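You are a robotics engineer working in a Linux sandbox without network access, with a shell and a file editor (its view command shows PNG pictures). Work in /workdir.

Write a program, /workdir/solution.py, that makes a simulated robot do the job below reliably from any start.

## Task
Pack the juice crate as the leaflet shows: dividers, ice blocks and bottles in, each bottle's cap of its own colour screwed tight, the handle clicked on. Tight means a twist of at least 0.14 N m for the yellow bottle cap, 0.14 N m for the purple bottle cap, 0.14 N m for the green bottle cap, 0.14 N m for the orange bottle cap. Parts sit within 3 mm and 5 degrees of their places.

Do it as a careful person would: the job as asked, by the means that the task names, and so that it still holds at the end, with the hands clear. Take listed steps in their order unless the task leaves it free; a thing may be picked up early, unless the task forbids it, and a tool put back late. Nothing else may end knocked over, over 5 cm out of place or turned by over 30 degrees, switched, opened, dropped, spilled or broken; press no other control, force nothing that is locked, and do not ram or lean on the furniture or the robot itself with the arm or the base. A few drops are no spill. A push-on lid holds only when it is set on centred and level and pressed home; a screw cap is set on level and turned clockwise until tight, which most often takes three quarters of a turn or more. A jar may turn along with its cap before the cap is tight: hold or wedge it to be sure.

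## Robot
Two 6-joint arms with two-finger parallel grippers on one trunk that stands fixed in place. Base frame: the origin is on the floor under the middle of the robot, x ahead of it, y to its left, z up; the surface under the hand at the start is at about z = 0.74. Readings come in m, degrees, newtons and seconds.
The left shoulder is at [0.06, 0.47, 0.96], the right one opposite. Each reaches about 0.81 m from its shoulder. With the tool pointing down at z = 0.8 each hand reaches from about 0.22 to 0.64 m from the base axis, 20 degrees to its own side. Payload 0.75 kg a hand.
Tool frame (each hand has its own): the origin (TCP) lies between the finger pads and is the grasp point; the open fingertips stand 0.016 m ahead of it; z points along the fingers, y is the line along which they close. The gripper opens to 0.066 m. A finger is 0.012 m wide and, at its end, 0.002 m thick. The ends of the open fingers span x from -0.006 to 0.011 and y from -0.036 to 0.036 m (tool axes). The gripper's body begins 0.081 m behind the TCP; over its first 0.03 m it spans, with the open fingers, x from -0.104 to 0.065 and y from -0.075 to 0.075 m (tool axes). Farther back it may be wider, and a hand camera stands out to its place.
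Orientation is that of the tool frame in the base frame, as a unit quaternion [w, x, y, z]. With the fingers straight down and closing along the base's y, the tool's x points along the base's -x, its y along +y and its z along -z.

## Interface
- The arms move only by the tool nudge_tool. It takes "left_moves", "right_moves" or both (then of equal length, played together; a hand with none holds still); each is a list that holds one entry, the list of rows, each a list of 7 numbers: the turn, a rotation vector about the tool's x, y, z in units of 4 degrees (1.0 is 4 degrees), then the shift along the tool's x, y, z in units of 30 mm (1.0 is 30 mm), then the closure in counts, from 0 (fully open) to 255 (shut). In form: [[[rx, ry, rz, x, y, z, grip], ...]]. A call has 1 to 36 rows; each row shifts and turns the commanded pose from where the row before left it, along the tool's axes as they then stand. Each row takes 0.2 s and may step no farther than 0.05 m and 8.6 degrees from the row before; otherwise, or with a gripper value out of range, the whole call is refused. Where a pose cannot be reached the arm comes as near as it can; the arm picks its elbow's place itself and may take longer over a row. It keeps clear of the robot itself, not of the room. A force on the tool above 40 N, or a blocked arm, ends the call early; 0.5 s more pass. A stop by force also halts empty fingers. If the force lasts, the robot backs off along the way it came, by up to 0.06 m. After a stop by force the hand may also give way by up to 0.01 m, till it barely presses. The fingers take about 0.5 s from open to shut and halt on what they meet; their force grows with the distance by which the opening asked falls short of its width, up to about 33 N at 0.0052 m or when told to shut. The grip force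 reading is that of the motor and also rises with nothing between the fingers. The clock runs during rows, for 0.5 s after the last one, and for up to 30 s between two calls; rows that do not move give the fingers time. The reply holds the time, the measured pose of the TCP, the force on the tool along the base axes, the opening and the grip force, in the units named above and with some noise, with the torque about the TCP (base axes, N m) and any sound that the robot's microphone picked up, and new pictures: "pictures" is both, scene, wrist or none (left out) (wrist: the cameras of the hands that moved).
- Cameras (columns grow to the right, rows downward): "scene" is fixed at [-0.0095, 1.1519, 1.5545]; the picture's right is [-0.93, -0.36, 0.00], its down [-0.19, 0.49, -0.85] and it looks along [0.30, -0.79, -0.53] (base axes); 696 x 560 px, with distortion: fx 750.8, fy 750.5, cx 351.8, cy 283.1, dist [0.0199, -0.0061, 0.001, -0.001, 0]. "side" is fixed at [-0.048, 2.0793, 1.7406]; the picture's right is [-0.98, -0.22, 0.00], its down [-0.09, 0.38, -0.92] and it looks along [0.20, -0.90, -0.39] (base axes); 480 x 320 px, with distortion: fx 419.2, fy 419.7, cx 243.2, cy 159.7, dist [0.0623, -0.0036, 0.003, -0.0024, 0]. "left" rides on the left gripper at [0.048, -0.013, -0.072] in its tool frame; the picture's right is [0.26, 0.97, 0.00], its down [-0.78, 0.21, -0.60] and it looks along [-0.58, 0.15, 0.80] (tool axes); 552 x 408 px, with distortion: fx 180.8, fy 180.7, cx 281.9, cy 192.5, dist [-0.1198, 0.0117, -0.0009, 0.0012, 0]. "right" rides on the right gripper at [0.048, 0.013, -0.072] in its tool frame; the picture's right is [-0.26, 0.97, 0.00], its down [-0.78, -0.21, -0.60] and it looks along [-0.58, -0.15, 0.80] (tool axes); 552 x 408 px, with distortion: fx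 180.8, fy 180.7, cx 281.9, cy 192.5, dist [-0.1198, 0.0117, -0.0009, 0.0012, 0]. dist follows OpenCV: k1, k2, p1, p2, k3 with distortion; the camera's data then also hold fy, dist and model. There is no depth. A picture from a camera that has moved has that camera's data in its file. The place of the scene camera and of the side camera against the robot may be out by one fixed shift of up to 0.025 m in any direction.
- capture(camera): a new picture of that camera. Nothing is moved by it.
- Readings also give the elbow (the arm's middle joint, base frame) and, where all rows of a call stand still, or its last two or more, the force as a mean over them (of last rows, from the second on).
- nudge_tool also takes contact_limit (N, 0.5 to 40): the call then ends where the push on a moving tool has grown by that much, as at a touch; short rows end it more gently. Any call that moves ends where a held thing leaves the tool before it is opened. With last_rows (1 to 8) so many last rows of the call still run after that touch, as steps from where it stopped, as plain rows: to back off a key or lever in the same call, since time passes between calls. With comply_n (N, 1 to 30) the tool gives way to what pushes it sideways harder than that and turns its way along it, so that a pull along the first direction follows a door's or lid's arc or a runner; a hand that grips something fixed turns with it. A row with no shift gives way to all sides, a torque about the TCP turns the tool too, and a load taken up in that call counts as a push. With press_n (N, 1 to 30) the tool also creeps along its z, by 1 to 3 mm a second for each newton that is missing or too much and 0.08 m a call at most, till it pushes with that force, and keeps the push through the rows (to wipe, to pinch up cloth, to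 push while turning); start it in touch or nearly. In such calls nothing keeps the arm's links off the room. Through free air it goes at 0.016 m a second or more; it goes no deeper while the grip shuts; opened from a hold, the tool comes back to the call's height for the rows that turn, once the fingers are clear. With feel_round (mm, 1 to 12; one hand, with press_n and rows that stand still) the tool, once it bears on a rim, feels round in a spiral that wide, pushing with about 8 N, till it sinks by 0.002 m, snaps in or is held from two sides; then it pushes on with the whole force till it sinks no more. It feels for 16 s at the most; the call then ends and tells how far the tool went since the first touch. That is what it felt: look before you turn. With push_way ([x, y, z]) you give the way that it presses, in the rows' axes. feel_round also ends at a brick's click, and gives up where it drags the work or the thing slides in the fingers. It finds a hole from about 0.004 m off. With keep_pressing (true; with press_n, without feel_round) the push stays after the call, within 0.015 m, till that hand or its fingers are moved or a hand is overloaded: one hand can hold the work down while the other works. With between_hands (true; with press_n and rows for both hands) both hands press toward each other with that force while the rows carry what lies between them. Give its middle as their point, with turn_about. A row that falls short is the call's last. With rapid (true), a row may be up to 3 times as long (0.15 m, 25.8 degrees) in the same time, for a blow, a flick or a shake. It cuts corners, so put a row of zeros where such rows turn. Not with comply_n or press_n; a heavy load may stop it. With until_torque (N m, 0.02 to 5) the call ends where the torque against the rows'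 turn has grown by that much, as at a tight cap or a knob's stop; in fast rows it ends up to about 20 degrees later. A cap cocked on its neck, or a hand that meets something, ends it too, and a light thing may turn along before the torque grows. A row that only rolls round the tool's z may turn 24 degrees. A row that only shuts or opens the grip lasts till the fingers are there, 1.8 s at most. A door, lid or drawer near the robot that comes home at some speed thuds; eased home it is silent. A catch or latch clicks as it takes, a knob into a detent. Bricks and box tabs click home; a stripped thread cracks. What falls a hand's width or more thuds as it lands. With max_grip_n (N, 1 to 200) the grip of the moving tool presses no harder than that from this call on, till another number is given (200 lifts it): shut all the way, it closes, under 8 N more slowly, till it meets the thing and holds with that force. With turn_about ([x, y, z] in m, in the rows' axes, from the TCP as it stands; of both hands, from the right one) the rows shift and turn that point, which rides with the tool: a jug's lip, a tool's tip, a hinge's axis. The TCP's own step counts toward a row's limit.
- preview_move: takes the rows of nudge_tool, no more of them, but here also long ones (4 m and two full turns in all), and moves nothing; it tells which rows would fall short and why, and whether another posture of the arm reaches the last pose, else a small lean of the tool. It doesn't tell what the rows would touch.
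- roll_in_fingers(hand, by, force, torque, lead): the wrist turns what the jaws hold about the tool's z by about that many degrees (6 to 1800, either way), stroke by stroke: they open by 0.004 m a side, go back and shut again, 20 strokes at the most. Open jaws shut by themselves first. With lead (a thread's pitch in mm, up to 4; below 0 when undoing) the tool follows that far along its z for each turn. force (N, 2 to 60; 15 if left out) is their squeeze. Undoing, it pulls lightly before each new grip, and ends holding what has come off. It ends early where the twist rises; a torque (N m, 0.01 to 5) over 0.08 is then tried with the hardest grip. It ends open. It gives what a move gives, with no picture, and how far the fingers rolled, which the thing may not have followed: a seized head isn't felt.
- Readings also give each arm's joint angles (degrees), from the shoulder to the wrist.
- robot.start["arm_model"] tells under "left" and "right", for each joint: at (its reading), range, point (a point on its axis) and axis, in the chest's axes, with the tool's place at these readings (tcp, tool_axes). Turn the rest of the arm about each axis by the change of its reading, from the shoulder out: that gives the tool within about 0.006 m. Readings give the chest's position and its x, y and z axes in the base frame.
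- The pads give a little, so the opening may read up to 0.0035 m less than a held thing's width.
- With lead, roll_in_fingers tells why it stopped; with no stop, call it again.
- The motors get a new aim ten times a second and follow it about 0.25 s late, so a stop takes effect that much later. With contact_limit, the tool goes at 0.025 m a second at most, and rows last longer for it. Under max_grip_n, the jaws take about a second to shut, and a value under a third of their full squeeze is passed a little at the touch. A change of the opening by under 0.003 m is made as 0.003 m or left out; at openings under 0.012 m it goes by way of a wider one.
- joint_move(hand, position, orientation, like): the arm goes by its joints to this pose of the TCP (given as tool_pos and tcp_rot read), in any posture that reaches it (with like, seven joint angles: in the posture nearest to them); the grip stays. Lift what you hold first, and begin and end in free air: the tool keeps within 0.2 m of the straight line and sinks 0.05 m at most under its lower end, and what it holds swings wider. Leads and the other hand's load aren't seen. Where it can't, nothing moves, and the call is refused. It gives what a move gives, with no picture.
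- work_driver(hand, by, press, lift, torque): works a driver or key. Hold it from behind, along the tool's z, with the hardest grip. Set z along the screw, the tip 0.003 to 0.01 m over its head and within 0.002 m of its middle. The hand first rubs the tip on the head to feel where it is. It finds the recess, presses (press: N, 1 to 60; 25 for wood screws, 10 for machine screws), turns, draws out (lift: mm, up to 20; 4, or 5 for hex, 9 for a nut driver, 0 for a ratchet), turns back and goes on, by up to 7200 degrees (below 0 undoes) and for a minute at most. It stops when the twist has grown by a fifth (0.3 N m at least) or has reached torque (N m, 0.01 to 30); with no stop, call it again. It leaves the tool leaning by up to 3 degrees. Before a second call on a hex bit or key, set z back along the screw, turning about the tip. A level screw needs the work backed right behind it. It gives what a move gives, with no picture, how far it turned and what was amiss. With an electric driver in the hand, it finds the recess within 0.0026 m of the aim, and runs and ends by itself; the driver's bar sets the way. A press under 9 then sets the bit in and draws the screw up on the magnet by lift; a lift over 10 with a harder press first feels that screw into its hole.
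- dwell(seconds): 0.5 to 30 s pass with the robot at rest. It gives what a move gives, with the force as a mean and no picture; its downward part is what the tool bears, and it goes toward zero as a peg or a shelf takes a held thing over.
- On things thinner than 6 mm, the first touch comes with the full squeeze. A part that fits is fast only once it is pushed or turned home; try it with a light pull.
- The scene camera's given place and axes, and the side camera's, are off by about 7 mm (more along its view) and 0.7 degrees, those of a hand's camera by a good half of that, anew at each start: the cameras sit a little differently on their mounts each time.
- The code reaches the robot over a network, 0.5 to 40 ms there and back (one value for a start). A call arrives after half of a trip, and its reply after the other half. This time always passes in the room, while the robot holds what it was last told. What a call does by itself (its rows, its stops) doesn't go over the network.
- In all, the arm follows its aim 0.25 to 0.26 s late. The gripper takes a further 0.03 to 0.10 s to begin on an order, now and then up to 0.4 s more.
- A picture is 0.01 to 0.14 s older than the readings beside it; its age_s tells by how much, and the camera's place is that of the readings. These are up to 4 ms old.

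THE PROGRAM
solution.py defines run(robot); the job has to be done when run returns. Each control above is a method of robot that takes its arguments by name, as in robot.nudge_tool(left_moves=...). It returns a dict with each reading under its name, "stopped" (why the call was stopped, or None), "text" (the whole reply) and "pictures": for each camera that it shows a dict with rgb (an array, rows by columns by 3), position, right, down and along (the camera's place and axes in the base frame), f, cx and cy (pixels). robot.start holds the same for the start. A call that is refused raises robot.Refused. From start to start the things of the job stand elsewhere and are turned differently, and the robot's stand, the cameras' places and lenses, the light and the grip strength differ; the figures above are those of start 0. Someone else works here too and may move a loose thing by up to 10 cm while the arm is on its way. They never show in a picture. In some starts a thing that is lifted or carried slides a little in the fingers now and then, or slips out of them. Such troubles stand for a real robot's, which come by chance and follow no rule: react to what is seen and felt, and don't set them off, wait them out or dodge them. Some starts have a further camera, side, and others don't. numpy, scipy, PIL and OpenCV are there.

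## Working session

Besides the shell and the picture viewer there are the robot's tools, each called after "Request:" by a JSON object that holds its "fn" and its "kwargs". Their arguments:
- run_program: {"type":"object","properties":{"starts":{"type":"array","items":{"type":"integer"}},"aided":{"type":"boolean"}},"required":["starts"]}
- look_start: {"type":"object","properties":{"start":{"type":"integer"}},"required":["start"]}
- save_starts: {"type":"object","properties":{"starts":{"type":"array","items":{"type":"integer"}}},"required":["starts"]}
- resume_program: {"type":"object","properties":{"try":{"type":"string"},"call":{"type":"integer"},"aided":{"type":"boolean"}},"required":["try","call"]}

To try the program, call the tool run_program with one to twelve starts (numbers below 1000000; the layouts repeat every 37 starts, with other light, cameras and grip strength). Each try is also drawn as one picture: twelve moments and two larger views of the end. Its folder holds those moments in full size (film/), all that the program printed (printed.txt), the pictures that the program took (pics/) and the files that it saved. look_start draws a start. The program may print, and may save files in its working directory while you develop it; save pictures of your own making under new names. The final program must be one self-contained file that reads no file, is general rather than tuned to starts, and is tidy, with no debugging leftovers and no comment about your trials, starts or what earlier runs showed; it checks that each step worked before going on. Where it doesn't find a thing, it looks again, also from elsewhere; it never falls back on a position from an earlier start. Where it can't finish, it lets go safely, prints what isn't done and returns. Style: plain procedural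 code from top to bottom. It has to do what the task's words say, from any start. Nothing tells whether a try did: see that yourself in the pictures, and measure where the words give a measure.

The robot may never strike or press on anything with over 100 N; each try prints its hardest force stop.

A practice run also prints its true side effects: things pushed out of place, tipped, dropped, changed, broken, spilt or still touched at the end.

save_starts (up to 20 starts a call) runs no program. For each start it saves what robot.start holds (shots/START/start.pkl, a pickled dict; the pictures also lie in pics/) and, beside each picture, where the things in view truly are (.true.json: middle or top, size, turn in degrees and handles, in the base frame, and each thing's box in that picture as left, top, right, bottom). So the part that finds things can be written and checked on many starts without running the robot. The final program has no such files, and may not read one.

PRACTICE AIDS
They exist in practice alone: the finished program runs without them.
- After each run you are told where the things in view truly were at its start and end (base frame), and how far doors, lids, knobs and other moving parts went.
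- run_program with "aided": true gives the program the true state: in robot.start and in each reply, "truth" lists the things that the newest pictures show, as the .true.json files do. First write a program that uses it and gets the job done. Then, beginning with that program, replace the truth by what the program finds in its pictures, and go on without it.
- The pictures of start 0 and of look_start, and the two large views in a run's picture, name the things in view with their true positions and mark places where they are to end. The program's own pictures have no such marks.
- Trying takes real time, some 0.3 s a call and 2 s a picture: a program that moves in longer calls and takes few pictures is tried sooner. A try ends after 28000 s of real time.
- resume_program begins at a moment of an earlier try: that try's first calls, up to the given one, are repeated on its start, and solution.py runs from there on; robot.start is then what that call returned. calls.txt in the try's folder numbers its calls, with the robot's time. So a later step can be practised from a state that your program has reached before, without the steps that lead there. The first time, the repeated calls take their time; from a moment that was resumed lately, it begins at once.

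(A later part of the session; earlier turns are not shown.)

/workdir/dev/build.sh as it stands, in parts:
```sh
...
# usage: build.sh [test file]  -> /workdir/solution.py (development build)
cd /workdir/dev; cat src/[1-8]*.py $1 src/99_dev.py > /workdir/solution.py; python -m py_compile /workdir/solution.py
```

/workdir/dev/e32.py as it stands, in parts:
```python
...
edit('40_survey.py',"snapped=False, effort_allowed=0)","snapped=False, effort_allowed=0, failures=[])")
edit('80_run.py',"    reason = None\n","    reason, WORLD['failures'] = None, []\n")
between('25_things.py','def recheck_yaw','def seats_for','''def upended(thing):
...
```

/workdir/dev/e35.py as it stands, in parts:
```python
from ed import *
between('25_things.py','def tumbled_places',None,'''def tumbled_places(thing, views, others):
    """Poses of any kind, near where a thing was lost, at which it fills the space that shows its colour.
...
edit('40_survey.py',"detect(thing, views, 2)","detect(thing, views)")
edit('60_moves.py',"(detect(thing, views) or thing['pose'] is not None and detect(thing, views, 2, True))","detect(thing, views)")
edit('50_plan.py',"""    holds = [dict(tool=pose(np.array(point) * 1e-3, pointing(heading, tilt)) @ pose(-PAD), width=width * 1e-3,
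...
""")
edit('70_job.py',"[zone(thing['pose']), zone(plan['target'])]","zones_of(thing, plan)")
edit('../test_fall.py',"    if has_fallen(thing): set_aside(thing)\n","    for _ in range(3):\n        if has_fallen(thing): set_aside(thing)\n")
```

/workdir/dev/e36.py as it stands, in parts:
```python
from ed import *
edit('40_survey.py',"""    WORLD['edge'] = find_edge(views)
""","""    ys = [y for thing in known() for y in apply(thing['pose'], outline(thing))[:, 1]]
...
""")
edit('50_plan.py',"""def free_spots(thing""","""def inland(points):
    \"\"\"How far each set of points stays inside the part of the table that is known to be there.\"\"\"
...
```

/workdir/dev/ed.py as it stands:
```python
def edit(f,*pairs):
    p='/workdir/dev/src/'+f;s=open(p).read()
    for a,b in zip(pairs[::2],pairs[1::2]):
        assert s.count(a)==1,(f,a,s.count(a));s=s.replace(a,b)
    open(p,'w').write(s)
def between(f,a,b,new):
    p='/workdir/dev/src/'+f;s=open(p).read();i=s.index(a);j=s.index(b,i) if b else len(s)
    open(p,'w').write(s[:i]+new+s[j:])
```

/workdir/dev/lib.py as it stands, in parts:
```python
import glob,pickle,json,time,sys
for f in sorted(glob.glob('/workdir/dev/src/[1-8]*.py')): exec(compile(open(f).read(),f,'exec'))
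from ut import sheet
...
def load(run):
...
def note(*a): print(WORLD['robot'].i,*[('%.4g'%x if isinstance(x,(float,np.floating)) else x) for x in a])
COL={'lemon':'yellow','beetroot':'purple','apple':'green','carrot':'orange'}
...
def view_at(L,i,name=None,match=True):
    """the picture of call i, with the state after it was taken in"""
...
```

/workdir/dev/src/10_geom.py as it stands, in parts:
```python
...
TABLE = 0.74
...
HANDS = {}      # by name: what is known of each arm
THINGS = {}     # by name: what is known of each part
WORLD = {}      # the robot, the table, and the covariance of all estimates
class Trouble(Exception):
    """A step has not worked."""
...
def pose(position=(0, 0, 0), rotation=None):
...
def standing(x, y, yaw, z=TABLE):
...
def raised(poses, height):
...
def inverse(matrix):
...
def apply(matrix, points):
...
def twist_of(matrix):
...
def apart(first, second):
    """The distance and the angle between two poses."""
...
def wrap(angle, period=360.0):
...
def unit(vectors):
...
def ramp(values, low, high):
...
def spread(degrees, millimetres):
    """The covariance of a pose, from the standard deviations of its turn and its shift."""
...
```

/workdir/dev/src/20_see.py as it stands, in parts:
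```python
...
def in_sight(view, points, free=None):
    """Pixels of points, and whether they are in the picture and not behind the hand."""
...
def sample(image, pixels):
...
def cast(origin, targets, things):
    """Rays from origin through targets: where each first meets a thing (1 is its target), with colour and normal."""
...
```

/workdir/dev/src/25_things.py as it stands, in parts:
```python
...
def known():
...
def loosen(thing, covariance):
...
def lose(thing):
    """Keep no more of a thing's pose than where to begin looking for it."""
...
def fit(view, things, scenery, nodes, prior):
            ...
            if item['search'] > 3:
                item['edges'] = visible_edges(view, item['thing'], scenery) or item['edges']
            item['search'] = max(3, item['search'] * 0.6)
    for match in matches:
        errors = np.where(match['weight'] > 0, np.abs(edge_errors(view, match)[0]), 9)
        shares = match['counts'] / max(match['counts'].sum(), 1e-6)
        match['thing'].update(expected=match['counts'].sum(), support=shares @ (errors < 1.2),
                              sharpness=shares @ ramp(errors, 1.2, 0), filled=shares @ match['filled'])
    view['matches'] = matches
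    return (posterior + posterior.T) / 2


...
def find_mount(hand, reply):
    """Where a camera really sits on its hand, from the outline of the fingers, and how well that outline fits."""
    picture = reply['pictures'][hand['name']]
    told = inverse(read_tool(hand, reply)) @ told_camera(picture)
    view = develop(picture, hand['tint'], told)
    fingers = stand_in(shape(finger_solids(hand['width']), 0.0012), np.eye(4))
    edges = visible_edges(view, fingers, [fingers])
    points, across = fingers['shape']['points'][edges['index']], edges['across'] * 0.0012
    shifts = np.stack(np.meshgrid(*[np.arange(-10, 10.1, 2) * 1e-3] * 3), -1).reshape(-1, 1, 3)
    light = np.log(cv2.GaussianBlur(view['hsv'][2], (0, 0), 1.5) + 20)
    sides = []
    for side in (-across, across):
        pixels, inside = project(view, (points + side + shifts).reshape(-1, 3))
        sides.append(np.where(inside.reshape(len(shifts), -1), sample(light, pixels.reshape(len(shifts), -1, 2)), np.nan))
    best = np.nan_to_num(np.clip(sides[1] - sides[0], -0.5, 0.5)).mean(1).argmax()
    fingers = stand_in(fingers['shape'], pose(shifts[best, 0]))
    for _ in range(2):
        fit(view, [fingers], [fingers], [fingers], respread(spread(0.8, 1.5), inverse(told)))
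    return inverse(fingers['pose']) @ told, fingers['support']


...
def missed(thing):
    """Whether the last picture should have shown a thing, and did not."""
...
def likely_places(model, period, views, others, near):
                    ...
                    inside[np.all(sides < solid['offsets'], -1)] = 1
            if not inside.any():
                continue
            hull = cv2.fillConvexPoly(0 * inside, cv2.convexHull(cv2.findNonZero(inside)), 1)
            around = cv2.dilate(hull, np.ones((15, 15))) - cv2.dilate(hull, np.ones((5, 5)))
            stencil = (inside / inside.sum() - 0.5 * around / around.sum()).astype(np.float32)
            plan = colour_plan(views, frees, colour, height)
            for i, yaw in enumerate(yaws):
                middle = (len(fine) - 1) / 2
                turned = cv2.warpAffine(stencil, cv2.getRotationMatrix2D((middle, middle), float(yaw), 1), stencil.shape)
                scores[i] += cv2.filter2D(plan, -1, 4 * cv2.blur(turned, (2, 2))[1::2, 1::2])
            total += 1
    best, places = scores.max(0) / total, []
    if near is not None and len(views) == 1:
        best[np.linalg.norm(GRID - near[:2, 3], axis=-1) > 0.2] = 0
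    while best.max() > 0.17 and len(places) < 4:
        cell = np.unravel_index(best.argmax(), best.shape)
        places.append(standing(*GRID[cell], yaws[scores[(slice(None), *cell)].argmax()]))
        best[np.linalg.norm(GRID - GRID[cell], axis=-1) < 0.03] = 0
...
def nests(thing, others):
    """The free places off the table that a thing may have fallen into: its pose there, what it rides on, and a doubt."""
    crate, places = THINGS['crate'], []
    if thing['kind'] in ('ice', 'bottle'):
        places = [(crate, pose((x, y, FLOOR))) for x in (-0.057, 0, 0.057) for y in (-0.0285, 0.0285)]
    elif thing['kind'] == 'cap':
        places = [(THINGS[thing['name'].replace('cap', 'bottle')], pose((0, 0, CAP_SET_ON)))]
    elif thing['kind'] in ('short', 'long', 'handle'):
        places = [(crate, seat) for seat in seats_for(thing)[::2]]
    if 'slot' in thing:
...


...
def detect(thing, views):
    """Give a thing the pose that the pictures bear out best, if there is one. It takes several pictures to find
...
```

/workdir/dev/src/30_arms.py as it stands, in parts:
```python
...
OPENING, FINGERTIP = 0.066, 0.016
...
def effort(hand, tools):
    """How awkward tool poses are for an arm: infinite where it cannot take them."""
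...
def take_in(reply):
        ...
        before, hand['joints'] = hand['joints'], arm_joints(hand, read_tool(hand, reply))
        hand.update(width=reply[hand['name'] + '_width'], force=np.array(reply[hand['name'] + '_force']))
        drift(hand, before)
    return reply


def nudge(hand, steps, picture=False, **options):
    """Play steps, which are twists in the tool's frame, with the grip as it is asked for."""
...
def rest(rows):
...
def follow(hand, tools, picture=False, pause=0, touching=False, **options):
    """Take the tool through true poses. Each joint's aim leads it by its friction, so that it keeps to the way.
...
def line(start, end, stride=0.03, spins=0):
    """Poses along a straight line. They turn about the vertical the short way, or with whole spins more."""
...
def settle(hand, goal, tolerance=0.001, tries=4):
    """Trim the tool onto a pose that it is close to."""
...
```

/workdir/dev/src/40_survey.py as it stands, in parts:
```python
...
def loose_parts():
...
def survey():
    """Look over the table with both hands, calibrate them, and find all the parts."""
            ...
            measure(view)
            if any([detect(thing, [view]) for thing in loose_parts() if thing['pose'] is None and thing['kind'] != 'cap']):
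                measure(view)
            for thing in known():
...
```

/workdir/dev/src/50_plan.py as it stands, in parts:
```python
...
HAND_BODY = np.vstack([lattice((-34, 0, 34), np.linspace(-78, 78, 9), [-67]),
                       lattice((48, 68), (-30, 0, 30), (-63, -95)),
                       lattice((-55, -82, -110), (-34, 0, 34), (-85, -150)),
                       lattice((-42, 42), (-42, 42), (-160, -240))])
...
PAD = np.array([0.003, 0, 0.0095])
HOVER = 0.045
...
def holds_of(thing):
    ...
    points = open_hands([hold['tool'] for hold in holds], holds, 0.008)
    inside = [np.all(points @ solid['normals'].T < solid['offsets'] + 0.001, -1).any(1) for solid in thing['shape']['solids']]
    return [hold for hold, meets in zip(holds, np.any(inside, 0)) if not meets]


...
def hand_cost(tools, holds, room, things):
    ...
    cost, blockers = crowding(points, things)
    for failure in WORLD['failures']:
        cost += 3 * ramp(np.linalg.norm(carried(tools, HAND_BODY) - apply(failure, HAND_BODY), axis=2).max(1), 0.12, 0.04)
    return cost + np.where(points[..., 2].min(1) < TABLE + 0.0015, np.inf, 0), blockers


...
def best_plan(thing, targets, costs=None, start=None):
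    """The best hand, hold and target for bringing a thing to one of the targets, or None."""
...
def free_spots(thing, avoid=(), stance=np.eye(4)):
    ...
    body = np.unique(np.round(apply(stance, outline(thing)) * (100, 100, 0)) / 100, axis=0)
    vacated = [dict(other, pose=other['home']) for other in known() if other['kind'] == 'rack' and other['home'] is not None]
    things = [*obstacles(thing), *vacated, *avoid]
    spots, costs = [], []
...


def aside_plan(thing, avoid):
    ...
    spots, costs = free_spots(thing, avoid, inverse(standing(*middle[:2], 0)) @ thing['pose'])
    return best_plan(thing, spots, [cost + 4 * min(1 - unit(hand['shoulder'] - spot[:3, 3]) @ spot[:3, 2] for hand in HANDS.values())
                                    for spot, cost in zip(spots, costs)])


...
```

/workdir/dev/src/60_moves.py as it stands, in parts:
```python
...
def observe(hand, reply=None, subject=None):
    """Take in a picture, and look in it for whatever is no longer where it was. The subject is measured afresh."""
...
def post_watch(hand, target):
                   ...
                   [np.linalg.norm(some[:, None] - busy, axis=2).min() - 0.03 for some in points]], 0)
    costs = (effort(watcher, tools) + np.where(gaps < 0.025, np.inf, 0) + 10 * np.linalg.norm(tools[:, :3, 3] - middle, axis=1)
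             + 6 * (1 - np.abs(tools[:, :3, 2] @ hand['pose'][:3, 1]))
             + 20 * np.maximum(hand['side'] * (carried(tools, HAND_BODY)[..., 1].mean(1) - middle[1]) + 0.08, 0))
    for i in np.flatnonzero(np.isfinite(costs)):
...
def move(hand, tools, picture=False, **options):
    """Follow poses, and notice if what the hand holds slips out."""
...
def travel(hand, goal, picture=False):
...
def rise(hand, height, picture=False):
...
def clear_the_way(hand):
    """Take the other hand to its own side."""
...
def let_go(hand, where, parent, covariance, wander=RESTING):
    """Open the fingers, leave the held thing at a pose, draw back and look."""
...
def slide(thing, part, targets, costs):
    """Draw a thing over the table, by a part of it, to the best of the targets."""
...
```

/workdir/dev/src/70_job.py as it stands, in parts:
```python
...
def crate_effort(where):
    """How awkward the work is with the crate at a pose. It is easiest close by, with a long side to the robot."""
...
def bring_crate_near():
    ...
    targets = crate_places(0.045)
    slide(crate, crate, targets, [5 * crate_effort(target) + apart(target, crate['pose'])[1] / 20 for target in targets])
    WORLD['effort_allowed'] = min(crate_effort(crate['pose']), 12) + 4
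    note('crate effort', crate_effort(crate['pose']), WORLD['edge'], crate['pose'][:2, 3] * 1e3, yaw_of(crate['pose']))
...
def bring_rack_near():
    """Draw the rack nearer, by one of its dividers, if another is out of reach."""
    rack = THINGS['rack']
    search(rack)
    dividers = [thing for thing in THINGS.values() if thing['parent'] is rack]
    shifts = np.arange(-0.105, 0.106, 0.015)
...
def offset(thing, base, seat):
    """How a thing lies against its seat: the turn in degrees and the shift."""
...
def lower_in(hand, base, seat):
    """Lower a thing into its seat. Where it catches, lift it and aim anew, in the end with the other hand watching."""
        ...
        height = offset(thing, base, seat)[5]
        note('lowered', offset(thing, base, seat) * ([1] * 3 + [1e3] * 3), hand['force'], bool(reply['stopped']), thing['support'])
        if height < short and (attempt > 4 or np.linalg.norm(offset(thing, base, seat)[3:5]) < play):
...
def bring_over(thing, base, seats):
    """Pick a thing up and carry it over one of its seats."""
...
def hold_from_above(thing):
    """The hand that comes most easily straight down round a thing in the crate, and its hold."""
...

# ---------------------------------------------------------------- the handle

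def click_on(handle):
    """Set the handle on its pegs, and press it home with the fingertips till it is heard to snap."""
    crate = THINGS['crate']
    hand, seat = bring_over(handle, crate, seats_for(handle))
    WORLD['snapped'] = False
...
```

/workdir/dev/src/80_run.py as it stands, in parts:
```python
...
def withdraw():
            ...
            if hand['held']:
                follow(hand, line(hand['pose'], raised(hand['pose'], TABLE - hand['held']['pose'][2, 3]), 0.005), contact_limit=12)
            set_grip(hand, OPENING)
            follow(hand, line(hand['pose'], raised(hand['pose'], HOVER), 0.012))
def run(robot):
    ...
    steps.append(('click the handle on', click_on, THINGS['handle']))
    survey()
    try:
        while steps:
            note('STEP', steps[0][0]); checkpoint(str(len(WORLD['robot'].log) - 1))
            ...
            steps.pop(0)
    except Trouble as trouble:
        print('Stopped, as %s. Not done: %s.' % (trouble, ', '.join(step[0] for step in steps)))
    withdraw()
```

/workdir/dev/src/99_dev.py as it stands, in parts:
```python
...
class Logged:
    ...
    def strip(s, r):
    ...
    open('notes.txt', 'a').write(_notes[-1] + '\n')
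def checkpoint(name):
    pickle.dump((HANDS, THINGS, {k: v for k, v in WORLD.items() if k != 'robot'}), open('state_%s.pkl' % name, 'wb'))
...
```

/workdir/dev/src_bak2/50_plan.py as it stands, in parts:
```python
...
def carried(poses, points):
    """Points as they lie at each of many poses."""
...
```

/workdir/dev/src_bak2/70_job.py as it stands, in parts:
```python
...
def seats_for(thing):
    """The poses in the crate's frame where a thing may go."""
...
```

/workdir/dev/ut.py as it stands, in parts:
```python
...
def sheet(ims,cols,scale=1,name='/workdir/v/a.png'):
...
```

```bash
cd /workdir/dev; python - <<'E'
from ed import *
between('70_job.py','def click_on(handle):',None,'''def press_home(handle):
    """Press on the middle of the handle with shut fingertips, till it is heard to snap."""
    hand, hold = hold_from_above(handle)
    tool = pose((0, 0, 0.128), hold['tool'][:3, :3]) @ pose((-PAD[0], 0, -FINGERTIP))
    clear_the_way(hand)
    hand['opening'] = 0
    for _ in range(3):
        observe(hand, travel(hand, raised(handle['pose'] @ tool, 0.025), True))
        settle(hand, raised(handle['pose'] @ tool, 0.004), 0.002)
        reply = nudge(hand, rest(15), press_n=PUSH)
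        note('pressed', hand['force'], reply['stopped'], reply.get('heard'), twist_of(inverse(handle['pose'] @ tool) @ hand['pose'])[3:] * 1e3)
        loosen(handle, spread((0.5, 0.5, 0), (0, 0, 2)))
        observe(hand, rise(hand, 2 * HOVER, True))
        note('HANDLE', WORLD['snapped'], handle['local'][2, 3] * 1e3, handle['support'], hand['pose'][2, 3])
        if WORLD['snapped']:
            return
    raise Trouble('the handle has not clicked on')


def click_on(handle):
    crate = THINGS['crate']
    hand, seat = bring_over(handle, crate, seats_for(handle))
    WORLD['snapped'] = False
    lower_in(hand, crate, seat)
    move(hand, [hand['pose']])
    let_go(hand, crate['pose'] @ seat, crate, spread((0.5, 0.5, 0.2), (0.3, 0.3, 3)))
    note('SET', WORLD['snapped'], offset(handle, crate, seat) * ([1] * 3 + [1e3] * 3), handle['support'])
    if missed(handle):
        lose(handle)
        raise Trouble('the handle has not stayed on its pegs')
    press_home(handle)
''')
edit('70_job.py','''# ---------------------------------------------------------------- the handle

''','''# ---------------------------------------------------------------- the handle

PUSH = 29


''')
E
cat > final.py <<'E'
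import glob,re,ast,sys
s=''.join(open(f).read() for f in sorted(glob.glob('/workdir/dev/src/[1-8]*.py')))
s=''.join(l for l in s.splitlines(True) if not re.match(r'\s*note\(',l))
s=re.sub(r'\n{4,}','\n\n\n',s)
s=re.sub(r'\n+(# -{20})',r'\n\n\n\1',s)
open('/workdir/dev/final_solution.py','w').write(s)
t=ast.parse(s)
for i,l in enumerate(s.split('\n'),1):
    if len(l)>120: print('long',i,len(l),l.strip()[:70])
for f in ast.walk(t):
    if isinstance(f,ast.FunctionDef):
        st={n.id for n in ast.walk(f) if isinstance(n,ast.Name) and isinstance(n.ctx,ast.Store)}|{a.arg for a in f.args.args}
        ld={n.id for n in ast.walk(f) if isinstance(n,ast.Name) and isinstance(n.ctx,ast.Load)}
        if st-ld-{'_'}: print('unused in',f.name,st-ld-{'_'})
ld={n.id for n in ast.walk(t) if isinstance(n,ast.Name) and isinstance(n.ctx,ast.Load)}
top=[n.name for n in t.body if isinstance(n,(ast.FunctionDef,ast.ClassDef))]+[x.id for n in t.body if isinstance(n,ast.Assign) for x in ast.walk(n) if isinstance(x,ast.Name) and isinstance(x.ctx,ast.Store)]
print('unused top',[n for n in top if n not in ld],'lines',s.count('\n'))
import builtins
allst={n.id for n in ast.walk(t) if isinstance(n,ast.Name) and isinstance(n.ctx,ast.Store)}|{a.arg for n in ast.walk(t) if isinstance(n,ast.arguments) for a in n.args+[x for x in (n.vararg,n.kwarg) if x]}|set(top)|{n.name for n in ast.walk(t) if isinstance(n,(ast.FunctionDef,ast.ExceptHandler))}|{(a.asname or a.name) for n in t.body if isinstance(n,(ast.Import,ast.ImportFrom)) for a in n.names}
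print('undefined',ld-allst-set(dir(builtins)))
keys=re.findall(r"(?:\b(\w+)=|\['(\w+)'\] = )",s)
E
python final.py; grep -o "\['[a-z_ ]*'\]" final_solution.py | sort | uniq -c | sort -n | head -24 | tr '\n' ' '
```

```text
long 657 122 sides.append(np.where(inside.reshape(len(shifts), -1), sample(light, p
long 749 121 turned = cv2.warpAffine(stencil, cv2.getRotationMatrix2D((middle, midd
long 853 121 """The free places off the table that a thing may have fallen into: it
long 1171 123 if any([detect(thing, [view]) for thing in loose_parts() if thing['pos
long 1396 126 inside = [np.all(points @ solid['normals'].T < solid['offsets'] + 0.00
long 1411 122 cost += 3 * ramp(np.linalg.norm(carried(tools, HAND_BODY) - apply(fail
long 1462 125 vacated = [dict(other, pose=other['home']) for other in known() if oth
long 1490 133 return best_plan(thing, spots, [cost + 4 * min(1 - unit(hand['shoulder
long 1606 127 costs = (effort(watcher, tools) + np.where(gaps < 0.025, np.inf, 0) + 
long 1835 121 slide(crate, crate, targets, [5 * crate_effort(target) + apart(target,
long 2205 131 follow(hand, line(hand['pose'], raised(hand['pose'], TABLE - hand['hel
unused in press_home {'reply'}
unused top ['run'] lines 2225
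undefined set()
      1 ['along']       1 ['arm_model']       1 ['blocks']       1 ['chest position']       1 ['clearness']       1 ['cx']       1 ['cy']       1 ['dist']       1 ['down']       1 ['fy']       1 ['handle']       1 ['lengths']       1 ['load']       1 ['lost']       1 ['mass']       1 ['matches']       1 ['point']       1 ['position']       1 ['radius']       1 ['right']       1 ['sides']       1 ['wander']       2 ['centre']       2 ['edge'] 
```

View /workdir/runs/020_start15/film.png

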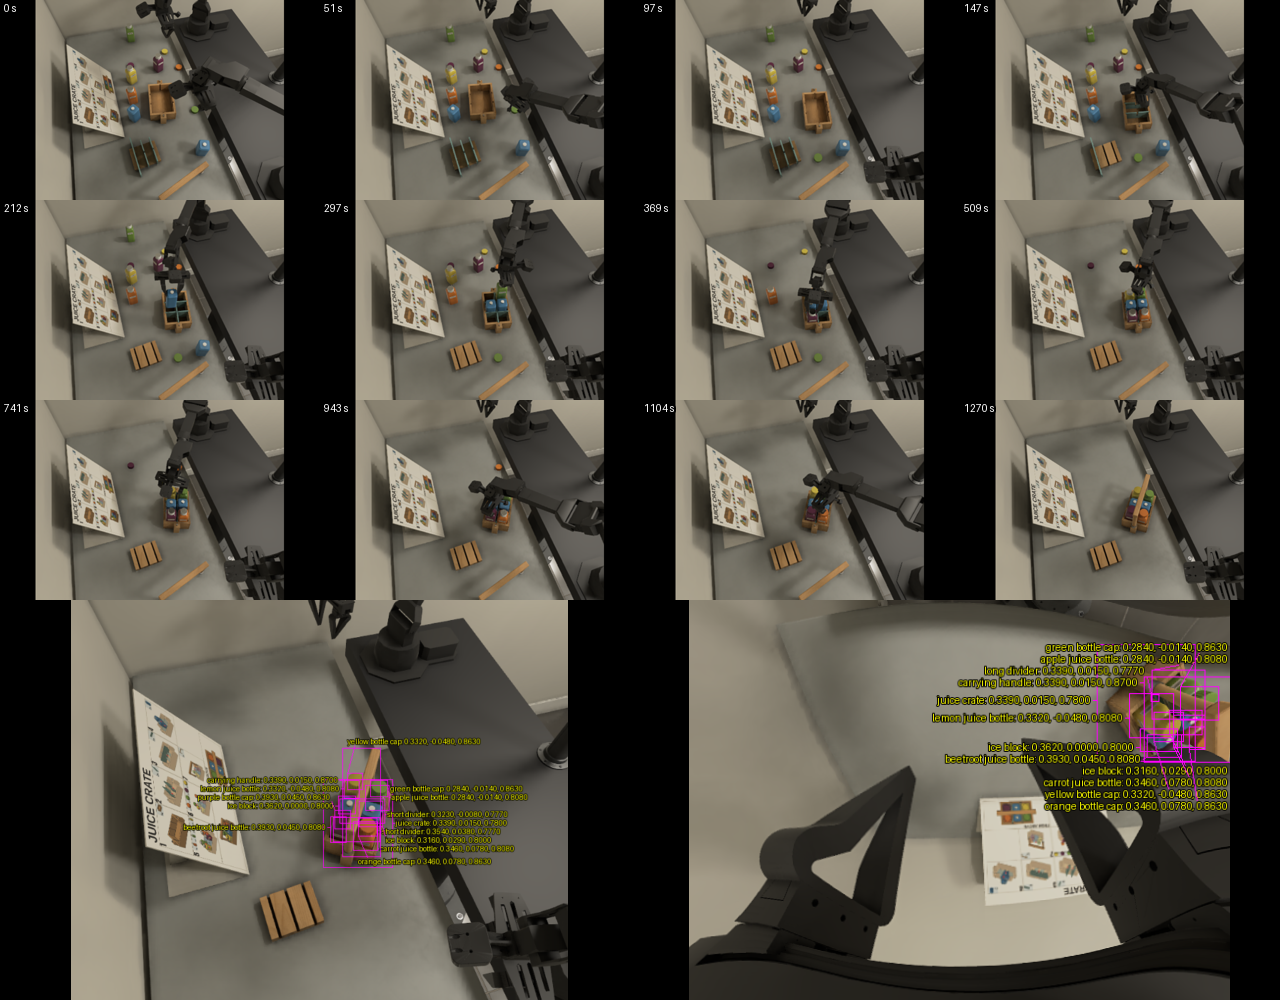

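```bash
cd /workdir; ls runs/020_start15/film | tr '\n' ' '; ls v | tr '\n' ' '; ls *.md notes* dev/*.md 2>/dev/null; python - <<'E'
import json
T=json.load(open('/workdir/shots/15/pics/000_scene.true.json')) if __import__('os').path.exists('/workdir/shots/15/pics/000_scene.true.json') else None
print(json.dumps(T)[:1500])
E
```

```text
00_0s.png 01_51s.png 02_97s.png 03_147s.png 04_212s.png 05_297s.png 06_369s.png 07_509s.png 08_741s.png 09_943s.png 10_1104s.png 11_1270s.png a.png b.png c.png {"time_s": 0.0, "things": [{"name": "juice crate", "centre": [0.41, -0.062, 0.78], "size": [0.23, 0.129, 0.08], "yaw": -101.0, "tilt": 0, "foot_top_z": [0.74, 0.82], "box": [315, 223, 395, 348]}, {"name": "short divider", "centre": [0.518, 0.181, 0.775], "size": [0.116, 0.005, 0.058], "yaw": -86.0, "tilt": 0, "foot_top_z": [0.746, 0.804], "box": [317, 383, 344, 460]}, {"name": "short divider", "centre": [0.56, 0.184, 0.775], "size": [0.116, 0.005, 0.058], "yaw": -86.0, "tilt": 0, "foot_top_z": [0.746, 0.804], "box": [292, 391, 319, 469]}, {"name": "long divider", "centre": [0.602, 0.187, 0.775], "size": [0.173, 0.005, 0.058], "yaw": -86.0, "tilt": 0, "foot_top_z": [0.746, 0.804], "box": [263, 384, 299, 496]}, {"name": "ice block", "centre": [0.565, -0.023, 0.792], "size": [0.047, 0.047, 0.104], "yaw": -146.0, "tilt": 0, "foot_top_z": [0.74, 0.844], "box": [256, 291, 294, 344]}, {"name": "ice block", "centre": [0.302, 0.235, 0.792], "size": [0.047, 0.047, 0.104], "yaw": 70.0, "tilt": 0, "foot_top_z": [0.74, 0.844], "box": [448, 391, 489, 438]}, {"name": "lemon juice bottle", "centre": [0.529, -0.26, 0.8], "size": [0.048, 0.048, 0.121], "yaw": 24.0, "tilt": 0, "foot_top_z": [0.74, 0.861], "box": [250, 182, 286, 237]}, {"name": "beetroot juice bottle", "centre": [0.361, -0.303, 0.8],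 "size": [0.048, 0.048, 0.121], "yaw": -68.0, "tilt": 0, "foot_top_z": [0.74, 0.861], "box": [329, 148, 358, 204]}, {"name": "apple juice bottle", "centre": [0.467, -0.596, 0.8], "size": [0.048, 0.04
```

```bash
cd /workdir/dev; cat > t30.py <<'E'
from lib import *
# rectified long sides and ends of the crate, from the pictures that face them best
ims=[]
for run in ('021_start47','021_start39'):
    L=load(run);best={}
    for i in range(13,200):
        r=L[i][2]
        if not r.get('pictures'): continue
        st=L[i+1][3];n=list(r['pictures'])[0];cam=st['hands'][n]['pose']@st['hands'][n]['mount'];C=st['things']['crate']['pose']
        for k in range(2):
            F=C@standing(0,0,180*k,0);p=apply(F,[(0,-.0646,.033)])[0];d=cam[:3,3]-p;s=-(unit(d)@F[:3,1])/np.linalg.norm(d)**2
            best.setdefault(k,[]).append((s,i))
    for k in range(2):
        for s,i in sorted(best[k])[::-1][:40]:
            v=view_at(L,i,match=False);F=THINGS['crate']['pose']@standing(0,0,180*k,0)
            X,Z=np.meshgrid(np.linspace(-.11,.11,440),np.linspace(.08,0,160));P=apply(F,np.c_[X.ravel(),np.full(X.size,-.0646),Z.ravel()])
            px,ok=in_sight(v,P)
            if ok.mean()>.8 and (cast(v['camera'][:3,3],P[::97],[t for t in known() if t['kind']!='crate'])[0]<1).mean()<.15:
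                ims.append(np.clip(sample(v['rgb'],px.reshape(160,440,2))*1.3,0,255).astype(np.uint8));print(run,k,i,round(s));break
sheet(ims,2)
E
python t30.py; python - <<'E'
from PIL import Image
im=Image.open('/workdir/runs/020_start15/film/11_1270s.png');print(im.size)
E
```

```text
021_start47 0 107 1
021_start47 1 181 -2
021_start39 0 26 5
021_start39 1 179 -1
(640, 400)
```

View /workdir/v/a.png

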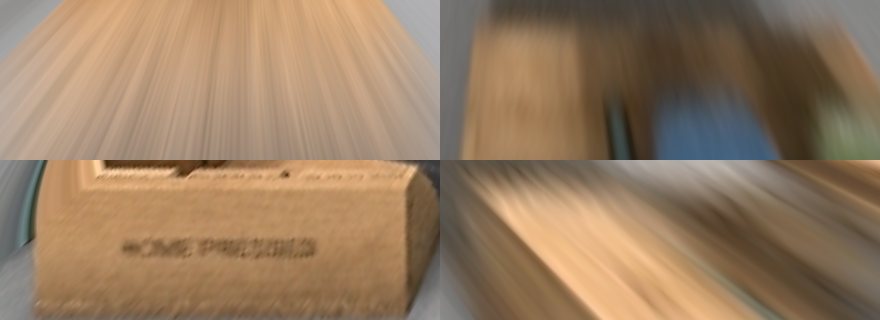

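```bash
cd /workdir/dev; cat > t31.py <<'E'
from lib import *
ims=[];done=set()
for d in sorted(glob.glob('/workdir/runs/0[12]*'),reverse=True):
    k=int(d.split('start')[1])%37
    if k in done or not os.path.exists(d+'/log.pkl'): continue
    L=pickle.load(open(d+'/log.pkl','rb'));best=None
    for i,(_,_,r,_) in enumerate(L[:13]):
        for n,p in (r.get('pictures') or {}).items():
            im=cv2.imdecode(p['rgb'],1)
            if i in (1,2,7,8): best=(best or [])+[im[170:330,150:400]]
    if best and len(done)<20: done.add(k);ims.append((k,best))
pickle.dump(ims,open('/tmp/leaf.pkl','wb'));print(sorted(done))
sheet([cv2.resize(b[0],None,fx=1.1,fy=1.1,interpolation=cv2.INTER_CUBIC) for k,b in sorted(ims,key=lambda x:x[0])],5)
E
python t31.py
```

```text
[0, 1, 2, 3, 4, 5, 6, 7, 8, 9, 10, 11, 12, 13, 14, 15, 16, 17, 18, 19]
```

View /workdir/v/a.png

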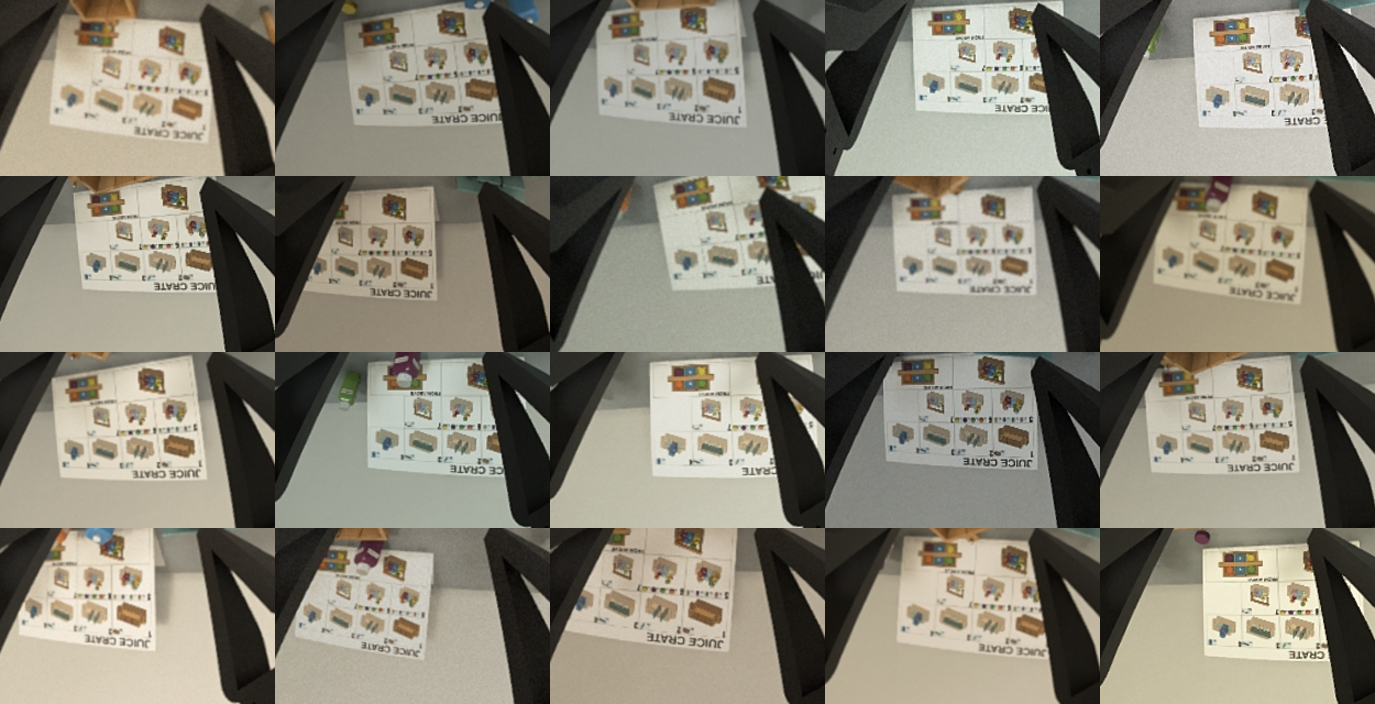

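```bash
cd /workdir/dev; python - <<'E'
from ed import *
edit('25_things.py','''        sides.append(np.where(inside.reshape(len(shifts), -1), sample(light, pixels.reshape(len(shifts), -1, 2)), np.nan))
''','''        shades = sample(light, pixels.reshape(len(shifts), -1, 2))
        sides.append(np.where(inside.reshape(shades.shape), shades, np.nan))
''','''                middle = (len(fine) - 1) / 2
                turned = cv2.warpAffine(stencil, cv2.getRotationMatrix2D((middle, middle), float(yaw), 1), stencil.shape)
''','''                spin = cv2.getRotationMatrix2D(((len(fine) - 1) / 2,) * 2, float(yaw), 1)
                turned = cv2.warpAffine(stencil, spin, stencil.shape)
''','''"""The free places off the table that a thing may have fallen into: its pose there, what it rides on, and a doubt."""''',
'''"""The free seats that a thing may have fallen into: its pose there, what it rides on, and a covariance."""''',
'''    view['matches'] = matches
''','''    note_matches(view, matches)
''')
edit('40_survey.py','''            if any([detect(thing, [view]) for thing in loose_parts() if thing['pose'] is None and thing['kind'] != 'cap']):
''','''            wanted = [thing for thing in loose_parts() if thing['pose'] is None and thing['kind'] != 'cap']
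            if sum(detect(thing, [view]) for thing in wanted):
''')
edit('50_plan.py','''    inside = [np.all(points @ solid['normals'].T < solid['offsets'] + 0.001, -1).any(1) for solid in thing['shape']['solids']]
''','''    inside = [np.all(points @ solid['normals'].T < solid['offsets'] + 0.001, -1).any(1)
              for solid in thing['shape']['solids']]
''','''    for failure in WORLD['failures']:
        cost += 3 * ramp(np.linalg.norm(carried(tools, HAND_BODY) - apply(failure, HAND_BODY), axis=2).max(1), 0.12, 0.04)
''','''    for failed in WORLD['failures']:
        distances = np.linalg.norm(carried(tools, HAND_BODY) - apply(failed, HAND_BODY), axis=2).max(1)
        cost += 3 * ramp(distances, 0.12, 0.04)
''','''    vacated = [dict(other, pose=other['home']) for other in known() if other['kind'] == 'rack' and other['home'] is not None]
''','''    rack = THINGS['rack']
    vacated = [] if rack['home'] is None else [dict(rack, pose=rack['home'])]
''','''    return best_plan(thing, spots, [cost + 4 * min(1 - unit(hand['shoulder'] - spot[:3, 3]) @ spot[:3, 2] for hand in HANDS.values())
                                    for spot, cost in zip(spots, costs)])
''','''    facing = [max(unit(hand['shoulder'] - spot[:3, 3]) @ spot[:3, 2] for hand in HANDS.values()) for spot in spots]
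    return best_plan(thing, spots, costs + 4 * (1 - np.array(facing)))
''')
edit('60_moves.py','''    costs = (effort(watcher, tools) + np.where(gaps < 0.025, np.inf, 0) + 10 * np.linalg.norm(tools[:, :3, 3] - middle, axis=1)
             + 6 * (1 - np.abs(tools[:, :3, 2] @ hand['pose'][:3, 1]))
''','''    costs = (effort(watcher, tools) + np.where(gaps < 0.025, np.inf, 0)
             + 10 * np.linalg.norm(tools[:, :3, 3] - middle, axis=1)
             + 6 * (1 - np.abs(tools[:, :3, 2] @ hand['pose'][:3, 1]))
''')
edit('70_job.py','''    slide(crate, crate, targets, [5 * crate_effort(target) + apart(target, crate['pose'])[1] / 20 for target in targets])
''','''    costs = [5 * crate_effort(target) + apart(target, crate['pose'])[1] / 20 for target in targets]
    slide(crate, crate, targets, costs)
''','''        reply = nudge(hand, rest(15), press_n=PUSH)
        note('pressed', hand['force'], reply['stopped'], reply.get('heard'), ''','''        nudge(hand, rest(15), press_n=PUSH)
        note('pressed', hand['force'], WORLD['snapped'], ''','''def click_on(handle):
''','''def click_on(handle):
    """Set the handle on its pegs and press it home."""
''')
edit('80_run.py','''                follow(hand, line(hand['pose'], raised(hand['pose'], TABLE - hand['held']['pose'][2, 3]), 0.005), contact_limit=12)
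''','''                lowered = raised(hand['pose'], TABLE - hand['held']['pose'][2, 3])
                follow(hand, line(hand['pose'], lowered, 0.005), contact_limit=12)
''','''    survey()
    try:
''','''    try:
        survey()
''','''    except Trouble as trouble:
        print(''','''    except Exception as trouble:
        note('STOP', traceback.format_exc()[-1500:])
        print(''')
edit('30_arms.py',"""        hand.update(width=reply[hand['name'] + '_width'], force=np.array(reply[hand['name'] + '_force']))
""","""        hand['width'] = reply[hand['name'] + '_width']
""")
edit('70_job.py',"note('pressed', hand['force'],","note('pressed', force_of(hand),","[1e3] * 3), hand['force'], bool","[1e3] * 3), force_of(hand), bool")
s=open('src/99_dev.py').read()
s=s.replace("def checkpoint(name):","def force_of(hand): return np.array(WORLD['robot'].last[hand['name'] + '_force'])\ndef note_matches(view, matches): view['matches'] = matches\ndef checkpoint(name):");open('src/99_dev.py','w').write(s)
s=open('lib.py').read();s=s.replace("COL={","def note_matches(view, matches): view['matches'] = matches\ndef force_of(h): return 0\nCOL={");open('lib.py','w').write(s)
s=open('final.py').read();s=s.replace(r"r'\s*note\('",r"r'\s*note(_matches)?\('");open('final.py','w').write(s)
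E
python final.py; grep -n "'force'\|\['home'\]\|'mass'\|'blocks'" final_solution.py | cut -c1-140; sed -n '/^# -* the caps/,$p' final_solution.py
```

```text
unused top ['run'] lines 2233
undefined set()
1219:    frame, blocks = upright(thing['pose'], thing['pose'][2, 3]), np.array(thing['blocks']) * 1e-3
1466:    vacated = [] if rack['home'] is None else [dict(rack, pose=rack['home'])]
1738:    hand.update(held=thing, load=thing['mass'])
1797:        if thing['home'] is None:
1798:            thing['home'] = thing['pose']
1876:        if rack['home'] is None:
1879:        shift = (inverse(rack['pose']) @ rack['home'])[1, 3]
# ---------------------------------------------------------------- the caps

PITCH, TWIST = 3, 0.19


def set_cap_on(cap, bottle):
    """Set a cap level on the neck of its bottle."""
    hand, seat = bring_over(cap, bottle, [standing(0, 0, yaw, CAP_SET_ON) for yaw in range(0, 360, 30)])
    lower_in(hand, bottle, seat)
    move(hand, [hand['pose']])
    let_go(hand, bottle['pose'] @ seat, bottle, spread((2, 2, 0), (0.5, 0.5, 0.8)))


def screw_tight(cap, bottle):
    """Turn a cap in short spells, as the hand strays over a long one. It is tight when it has come down its thread
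    and the wrist has twice in a row felt the twist asked for."""
    stops = 0
    for _ in range(10):
        hand, hold = hold_from_above(cap)
        reach_for(hand, cap, hold)
        wrist = hand['joints'][5]
        reply = roll(hand, by=270, torque=TWIST, lead=PITCH)
        rolled = reply.get('fingers rolled', 0)
        height = max(cap['local'][2, 3] - rolled / 360 * PITCH * 1e-3, CAP_HOME)
        put(cap, bottle['pose'] @ pose((0, 0, height)), bottle, spread((1.5, 1.5, 0), (0.3, 0.3, 2)))
        loosen(bottle, spread((0, 0, 5), (1.5, 1.5, 0)))
        for thing in known():
            if thing['kind'] in ('ice', 'bottle'):
                loosen(thing, spread((0, 0, 0.5), (0.4, 0.4, 0)))
        rise(hand, HOVER)
        observe(hand, nudge(hand, [np.r_[UP * np.radians(wrist - hand['joints'][5]), 0, 0, 0]] + rest(1), True), cap)
        stops = 0 if 'torque' not in (reply['stopped'] or '') else stops + 1 if rolled < 50 else 1
        if stops > 1 and cap['local'][2, 3] < CAP_HOME + 0.0025:
            cap['seat'] = pose((0, 0, CAP_HOME))
            return
    raise Trouble('the %s is not tight' % cap['name'])


def close_bottle(colour):
    """A bottle turns along with its cap till it wedges in its cell. Turning it back takes next to no twist."""
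    cap, bottle = THINGS[colour + ' cap'], THINGS[colour + ' bottle']
    if cap['parent'] is not bottle:
        set_cap_on(cap, bottle)
    if cap['seat'] is None:
        screw_tight(cap, bottle)
    square_up(bottle, cap, bottle['seat'])


def check_bottle(colour):
    """A bottle that wedges in its cell shifts its neighbours, so each is measured once more from close by."""
    cap, bottle = THINGS[colour + ' cap'], THINGS[colour + ' bottle']
    hand, hold = hold_from_above(cap)
    clear_the_way(hand)
    hand['opening'] = OPENING
    reply = travel(hand, raised(cap['pose'] @ hold['tool'], HOVER), True)
    loosen(bottle, IN_CELL)
    observe(hand, reply, cap)
    if not seen(cap):
        raise Trouble('the %s cannot be made out' % cap['name'])
    square_up(bottle, cap, bottle['seat'])


# ---------------------------------------------------------------- the handle

PUSH = 29


def press_home(handle):
    """Press on the middle of the handle with shut fingertips, till it is heard to snap."""
    hand, hold = hold_from_above(handle)
    tool = pose((0, 0, 0.128), hold['tool'][:3, :3]) @ pose((-PAD[0], 0, -FINGERTIP))
    clear_the_way(hand)
    hand['opening'] = 0
    for _ in range(3):
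        observe(hand, travel(hand, raised(handle['pose'] @ tool, 0.025), True))
        settle(hand, raised(handle['pose'] @ tool, 0.004), 0.002)
        nudge(hand, rest(15), press_n=PUSH)
        loosen(handle, spread((0.5, 0.5, 0), (0, 0, 2)))
        observe(hand, rise(hand, 2 * HOVER, True))
        if WORLD['snapped']:
            return
    raise Trouble('the handle has not clicked on')


def click_on(handle):
    """Set the handle on its pegs and press it home."""
    crate = THINGS['crate']
    hand, seat = bring_over(handle, crate, seats_for(handle))
    WORLD['snapped'] = False
    lower_in(hand, crate, seat)
    move(hand, [hand['pose']])
    let_go(hand, crate['pose'] @ seat, crate, spread((0.5, 0.5, 0.2), (0.3, 0.3, 3)))
    if missed(handle):
        lose(handle)
        raise Trouble('the handle has not stayed on its pegs')
    press_home(handle)


# ---------------------------------------------------------------- from start to end

def back_off(hand):
    """Open fingers that hold nothing loose, and lift the hand from among the things."""
    if not hand['held'] and hand['opening'] == 0:
        set_grip(hand, min(hand['width'] + 0.009, OPENING))
    if hand['pose'][2, 3] < TABLE + 0.16:
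        rise(hand, HOVER)


def put_away(hand):
    """Put what a hand holds back into the rack, or on a free spot of the table."""
    thing, rack = hand['held'], THINGS['rack']
    clear_the_way(hand)
    if 'slot' not in thing:
        return put_down(hand, best_target(hand, *free_spots(thing)))
    search(rack)
    target = best_target(hand, [rack['pose'] @ thing['slot'] @ standing(0, 0, yaw, 0) for yaw in (0, 180)])
    seat = inverse(rack['pose']) @ target
    observe(hand, travel(hand, raised(tool_for(thing, target), headroom(thing, target)), True), rack)
    lower_in(hand, rack, seat)
    move(hand, [hand['pose']])
    let_go(hand, rack['pose'] @ seat, rack, IN_RACK, IN_RACK / 25)


def free_hands():
    for hand in HANDS.values():
        back_off(hand)
        if hand['held']:
            put_away(hand)


def persist(step, *arguments):
    """Do a step, with the crate at hand. Where it goes wrong, free the hands, look again, and begin it anew."""
    reason, WORLD['failures'] = None, []
    for attempt in range(6):
        try:
            if attempt:
                free_hands()
            for thing in loose_parts():
                look_for(thing)
            bring_crate_near()
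            clear_round_crate()
            bring_crate_near()
            return step(*arguments)
        except (Trouble, WORLD['robot'].Refused) as trouble:
            reason = trouble
    raise Trouble(reason)


def withdraw():
    """Leave the hands empty and clear, each on its own side."""
    for hand in HANDS.values():
        try:
            back_off(hand)
            if hand['held']:
                put_away(hand)
            travel(hand, lookout(hand, *LOOKOUTS[-1]))
        except (Trouble, WORLD['robot'].Refused):
            if hand['held']:
                lowered = raised(hand['pose'], TABLE - hand['held']['pose'][2, 3])
                follow(hand, line(hand['pose'], lowered, 0.005), contact_limit=12)
            set_grip(hand, OPENING)
            follow(hand, line(hand['pose'], raised(hand['pose'], HOVER), 0.012))


def run(robot):
    set_up(robot)
    steps = [('put the %s in' % thing['name'], pack, thing) for thing in THINGS.values()
             if thing['kind'] in ('short', 'long', 'ice', 'bottle')]
    steps.insert(3, ('push the rack back', return_rack, THINGS['rack']))
    steps += [('screw the %s cap tight' % colour, close_bottle, colour) for colour in JUICES]
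    steps += [('set the %s bottle straight' % colour, check_bottle, colour) for colour in JUICES]
    steps.append(('click the handle on', click_on, THINGS['handle']))
    try:
        survey()
        while steps:
            persist(*steps[0][1:])
            steps.pop(0)
    except Exception as trouble:
        print('Stopped, as %s. Not done: %s.' % (trouble, ', '.join(step[0] for step in steps)))
    withdraw()
```

```bash
cd /workdir/dev; cat > t32.py <<'E'
from lib import *
import collections
H=collections.Counter();out=[]
for d in sorted(sum([glob.glob('/workdir/runs/%s*'%b) for b in sys.argv[1:]],[])):
    L=pickle.load(open(d+'/log.pkl','rb'));N=open(d+'/notes.txt').read().split('\n')
    for _,_,r,_ in L: H[r.get('heard')]+=1
    for tn,col in COL.items():
        sq=[int(l.split()[0]) for l in N if 'square '+col in l]
        if not sq: continue
        def rel(i):
            for _,_,r,_ in L[:i+1][::-1]:
                T={x['name']:x for x in r.get('truth',[])}
                if tn+' juice bottle' in T and col+' bottle cap' in T: return T[col+' bottle cap']['yaw']-T[tn+' juice bottle']['yaw']
        out.append((col,wrap(rel(sq[0])),wrap(rel(len(L)-2)-rel(sq[0]))))
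print(H);print('change after tight',collections.Counter(int(x[2]) for x in out))
r=[r for n,_,r,_ in L if n=='roll_in_fingers'];print(r[-1]['text'][:700])
E
python t32.py 021 022; grep -E "rolled" ../runs/022_start51/notes.txt | cut -c1-120 | head -12
```

```text
Counter({None: 8320, 'snap': 16, 'thud': 1})
change after tight Counter({0: 38, 1: 16, -1: 10})
t: 1198.9
left_tool_pos: [0.2965, 0.4136, 1.0359]
left_tcp_rot: [0.089, 0.105, 0.989, -0.047]
left_force: [0.4, -0.4, -0.4]
left_mean force: [-0.15, 0.24, 0.12]
left_torque: [0.03, 0.02, -0.01]
left_width: 0.0469
left_finger_force: 0.1
left_joint angles: [9.5, -28.9, 0.0, 122.7, 4.9, 75.8, -3.4]
left_elbow: [-0.0319, 0.485, 1.2509]
right_tool_pos: [0.36, -0.0749, 0.8698]
right_tcp_rot: [-0.015, -0.16, 0.987, 0.013]
right_force: [-0.3, -1.3, -0.6]
right_mean force: [-0.96, -0.89, -0.54]
right_torque: [0.02, -0.05, -0.01]
right_width: 0.0574
right_finger_force: 0.1
right_joint angles: [51.8, 33.8, 0.0, 77.0, 2.5, 69.4, 32.6]
right_elbow: [0.1941, -0.3001, 1.1761]
chest position: [0.0, 0.0001, 
256 577s rolled 270 3 None None [1.9 -3.0 14.3] -13.8 75.8 0.0657
263 612s rolled 270 3 None None [0.9 -1.4 22.2] -10 78.1 0.066
273 652s rolled 184 4 the twist at the wrist rose to the torque asked for None [2.1 -0.9 19.7] -11.2 9.4 0.0571
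280 673s rolled 11 2 the twist at the wrist rose to the torque asked for None [0.4 2.3 17.6] -6.3 7.72 0.0587
312 745s rolled 270 3 None None [1.5 -0.1 16.2] -0.474 88.9 0.0587
319 774s rolled 270 3 None None [1.4 -2.1 14.5] -9.57 79.1 0.0574
326 810s rolled 183 4 the twist at the wrist rose to the torque asked for None [4.1 3.5 19.2] -7.29 10.2 0.0581
336 836s rolled 13 2 the twist at the wrist rose to the torque asked for None [4.1 1.7 15.9] -5.15 10.5 0.0578
370 910s rolled 270 3 None None [-0.3 1.2 18.7] 4.2 93.4 0.0578
379 942s rolled 270 3 None None [-0.5 1.7 15.4] 5.93 95.6 0.0587
386 978s rolled 199 4 the twist at the wrist rose to the torque asked for None [-0.8 -0.3 17.5] 6.96 -32.9 0.0587
395 1002s rolled 12 2 the twist at the wrist rose to the torque asked for None [-3.0 2.5 19.3] 3.85 17.7 0.0578
```

```bash
cd /workdir/dev; python final.py; cp final_solution.py ../solution.py; cp -r src src_bak4; grep -n -i -E "note\(|checkpoint|truth|open\(|pickle|import " ../solution.py; md5sum ../solution.py
```

```text
unused top ['run'] lines 2233
undefined set()
6:from itertools import product
8:import cv2
9:import numpy as np
10:from scipy.linalg import block_diag
11:from scipy.ndimage import map_coordinates
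12:from scipy.spatial.transform import Rotation
5c486107ca844a8ca05af1b2a217f604  ../solution.py
```

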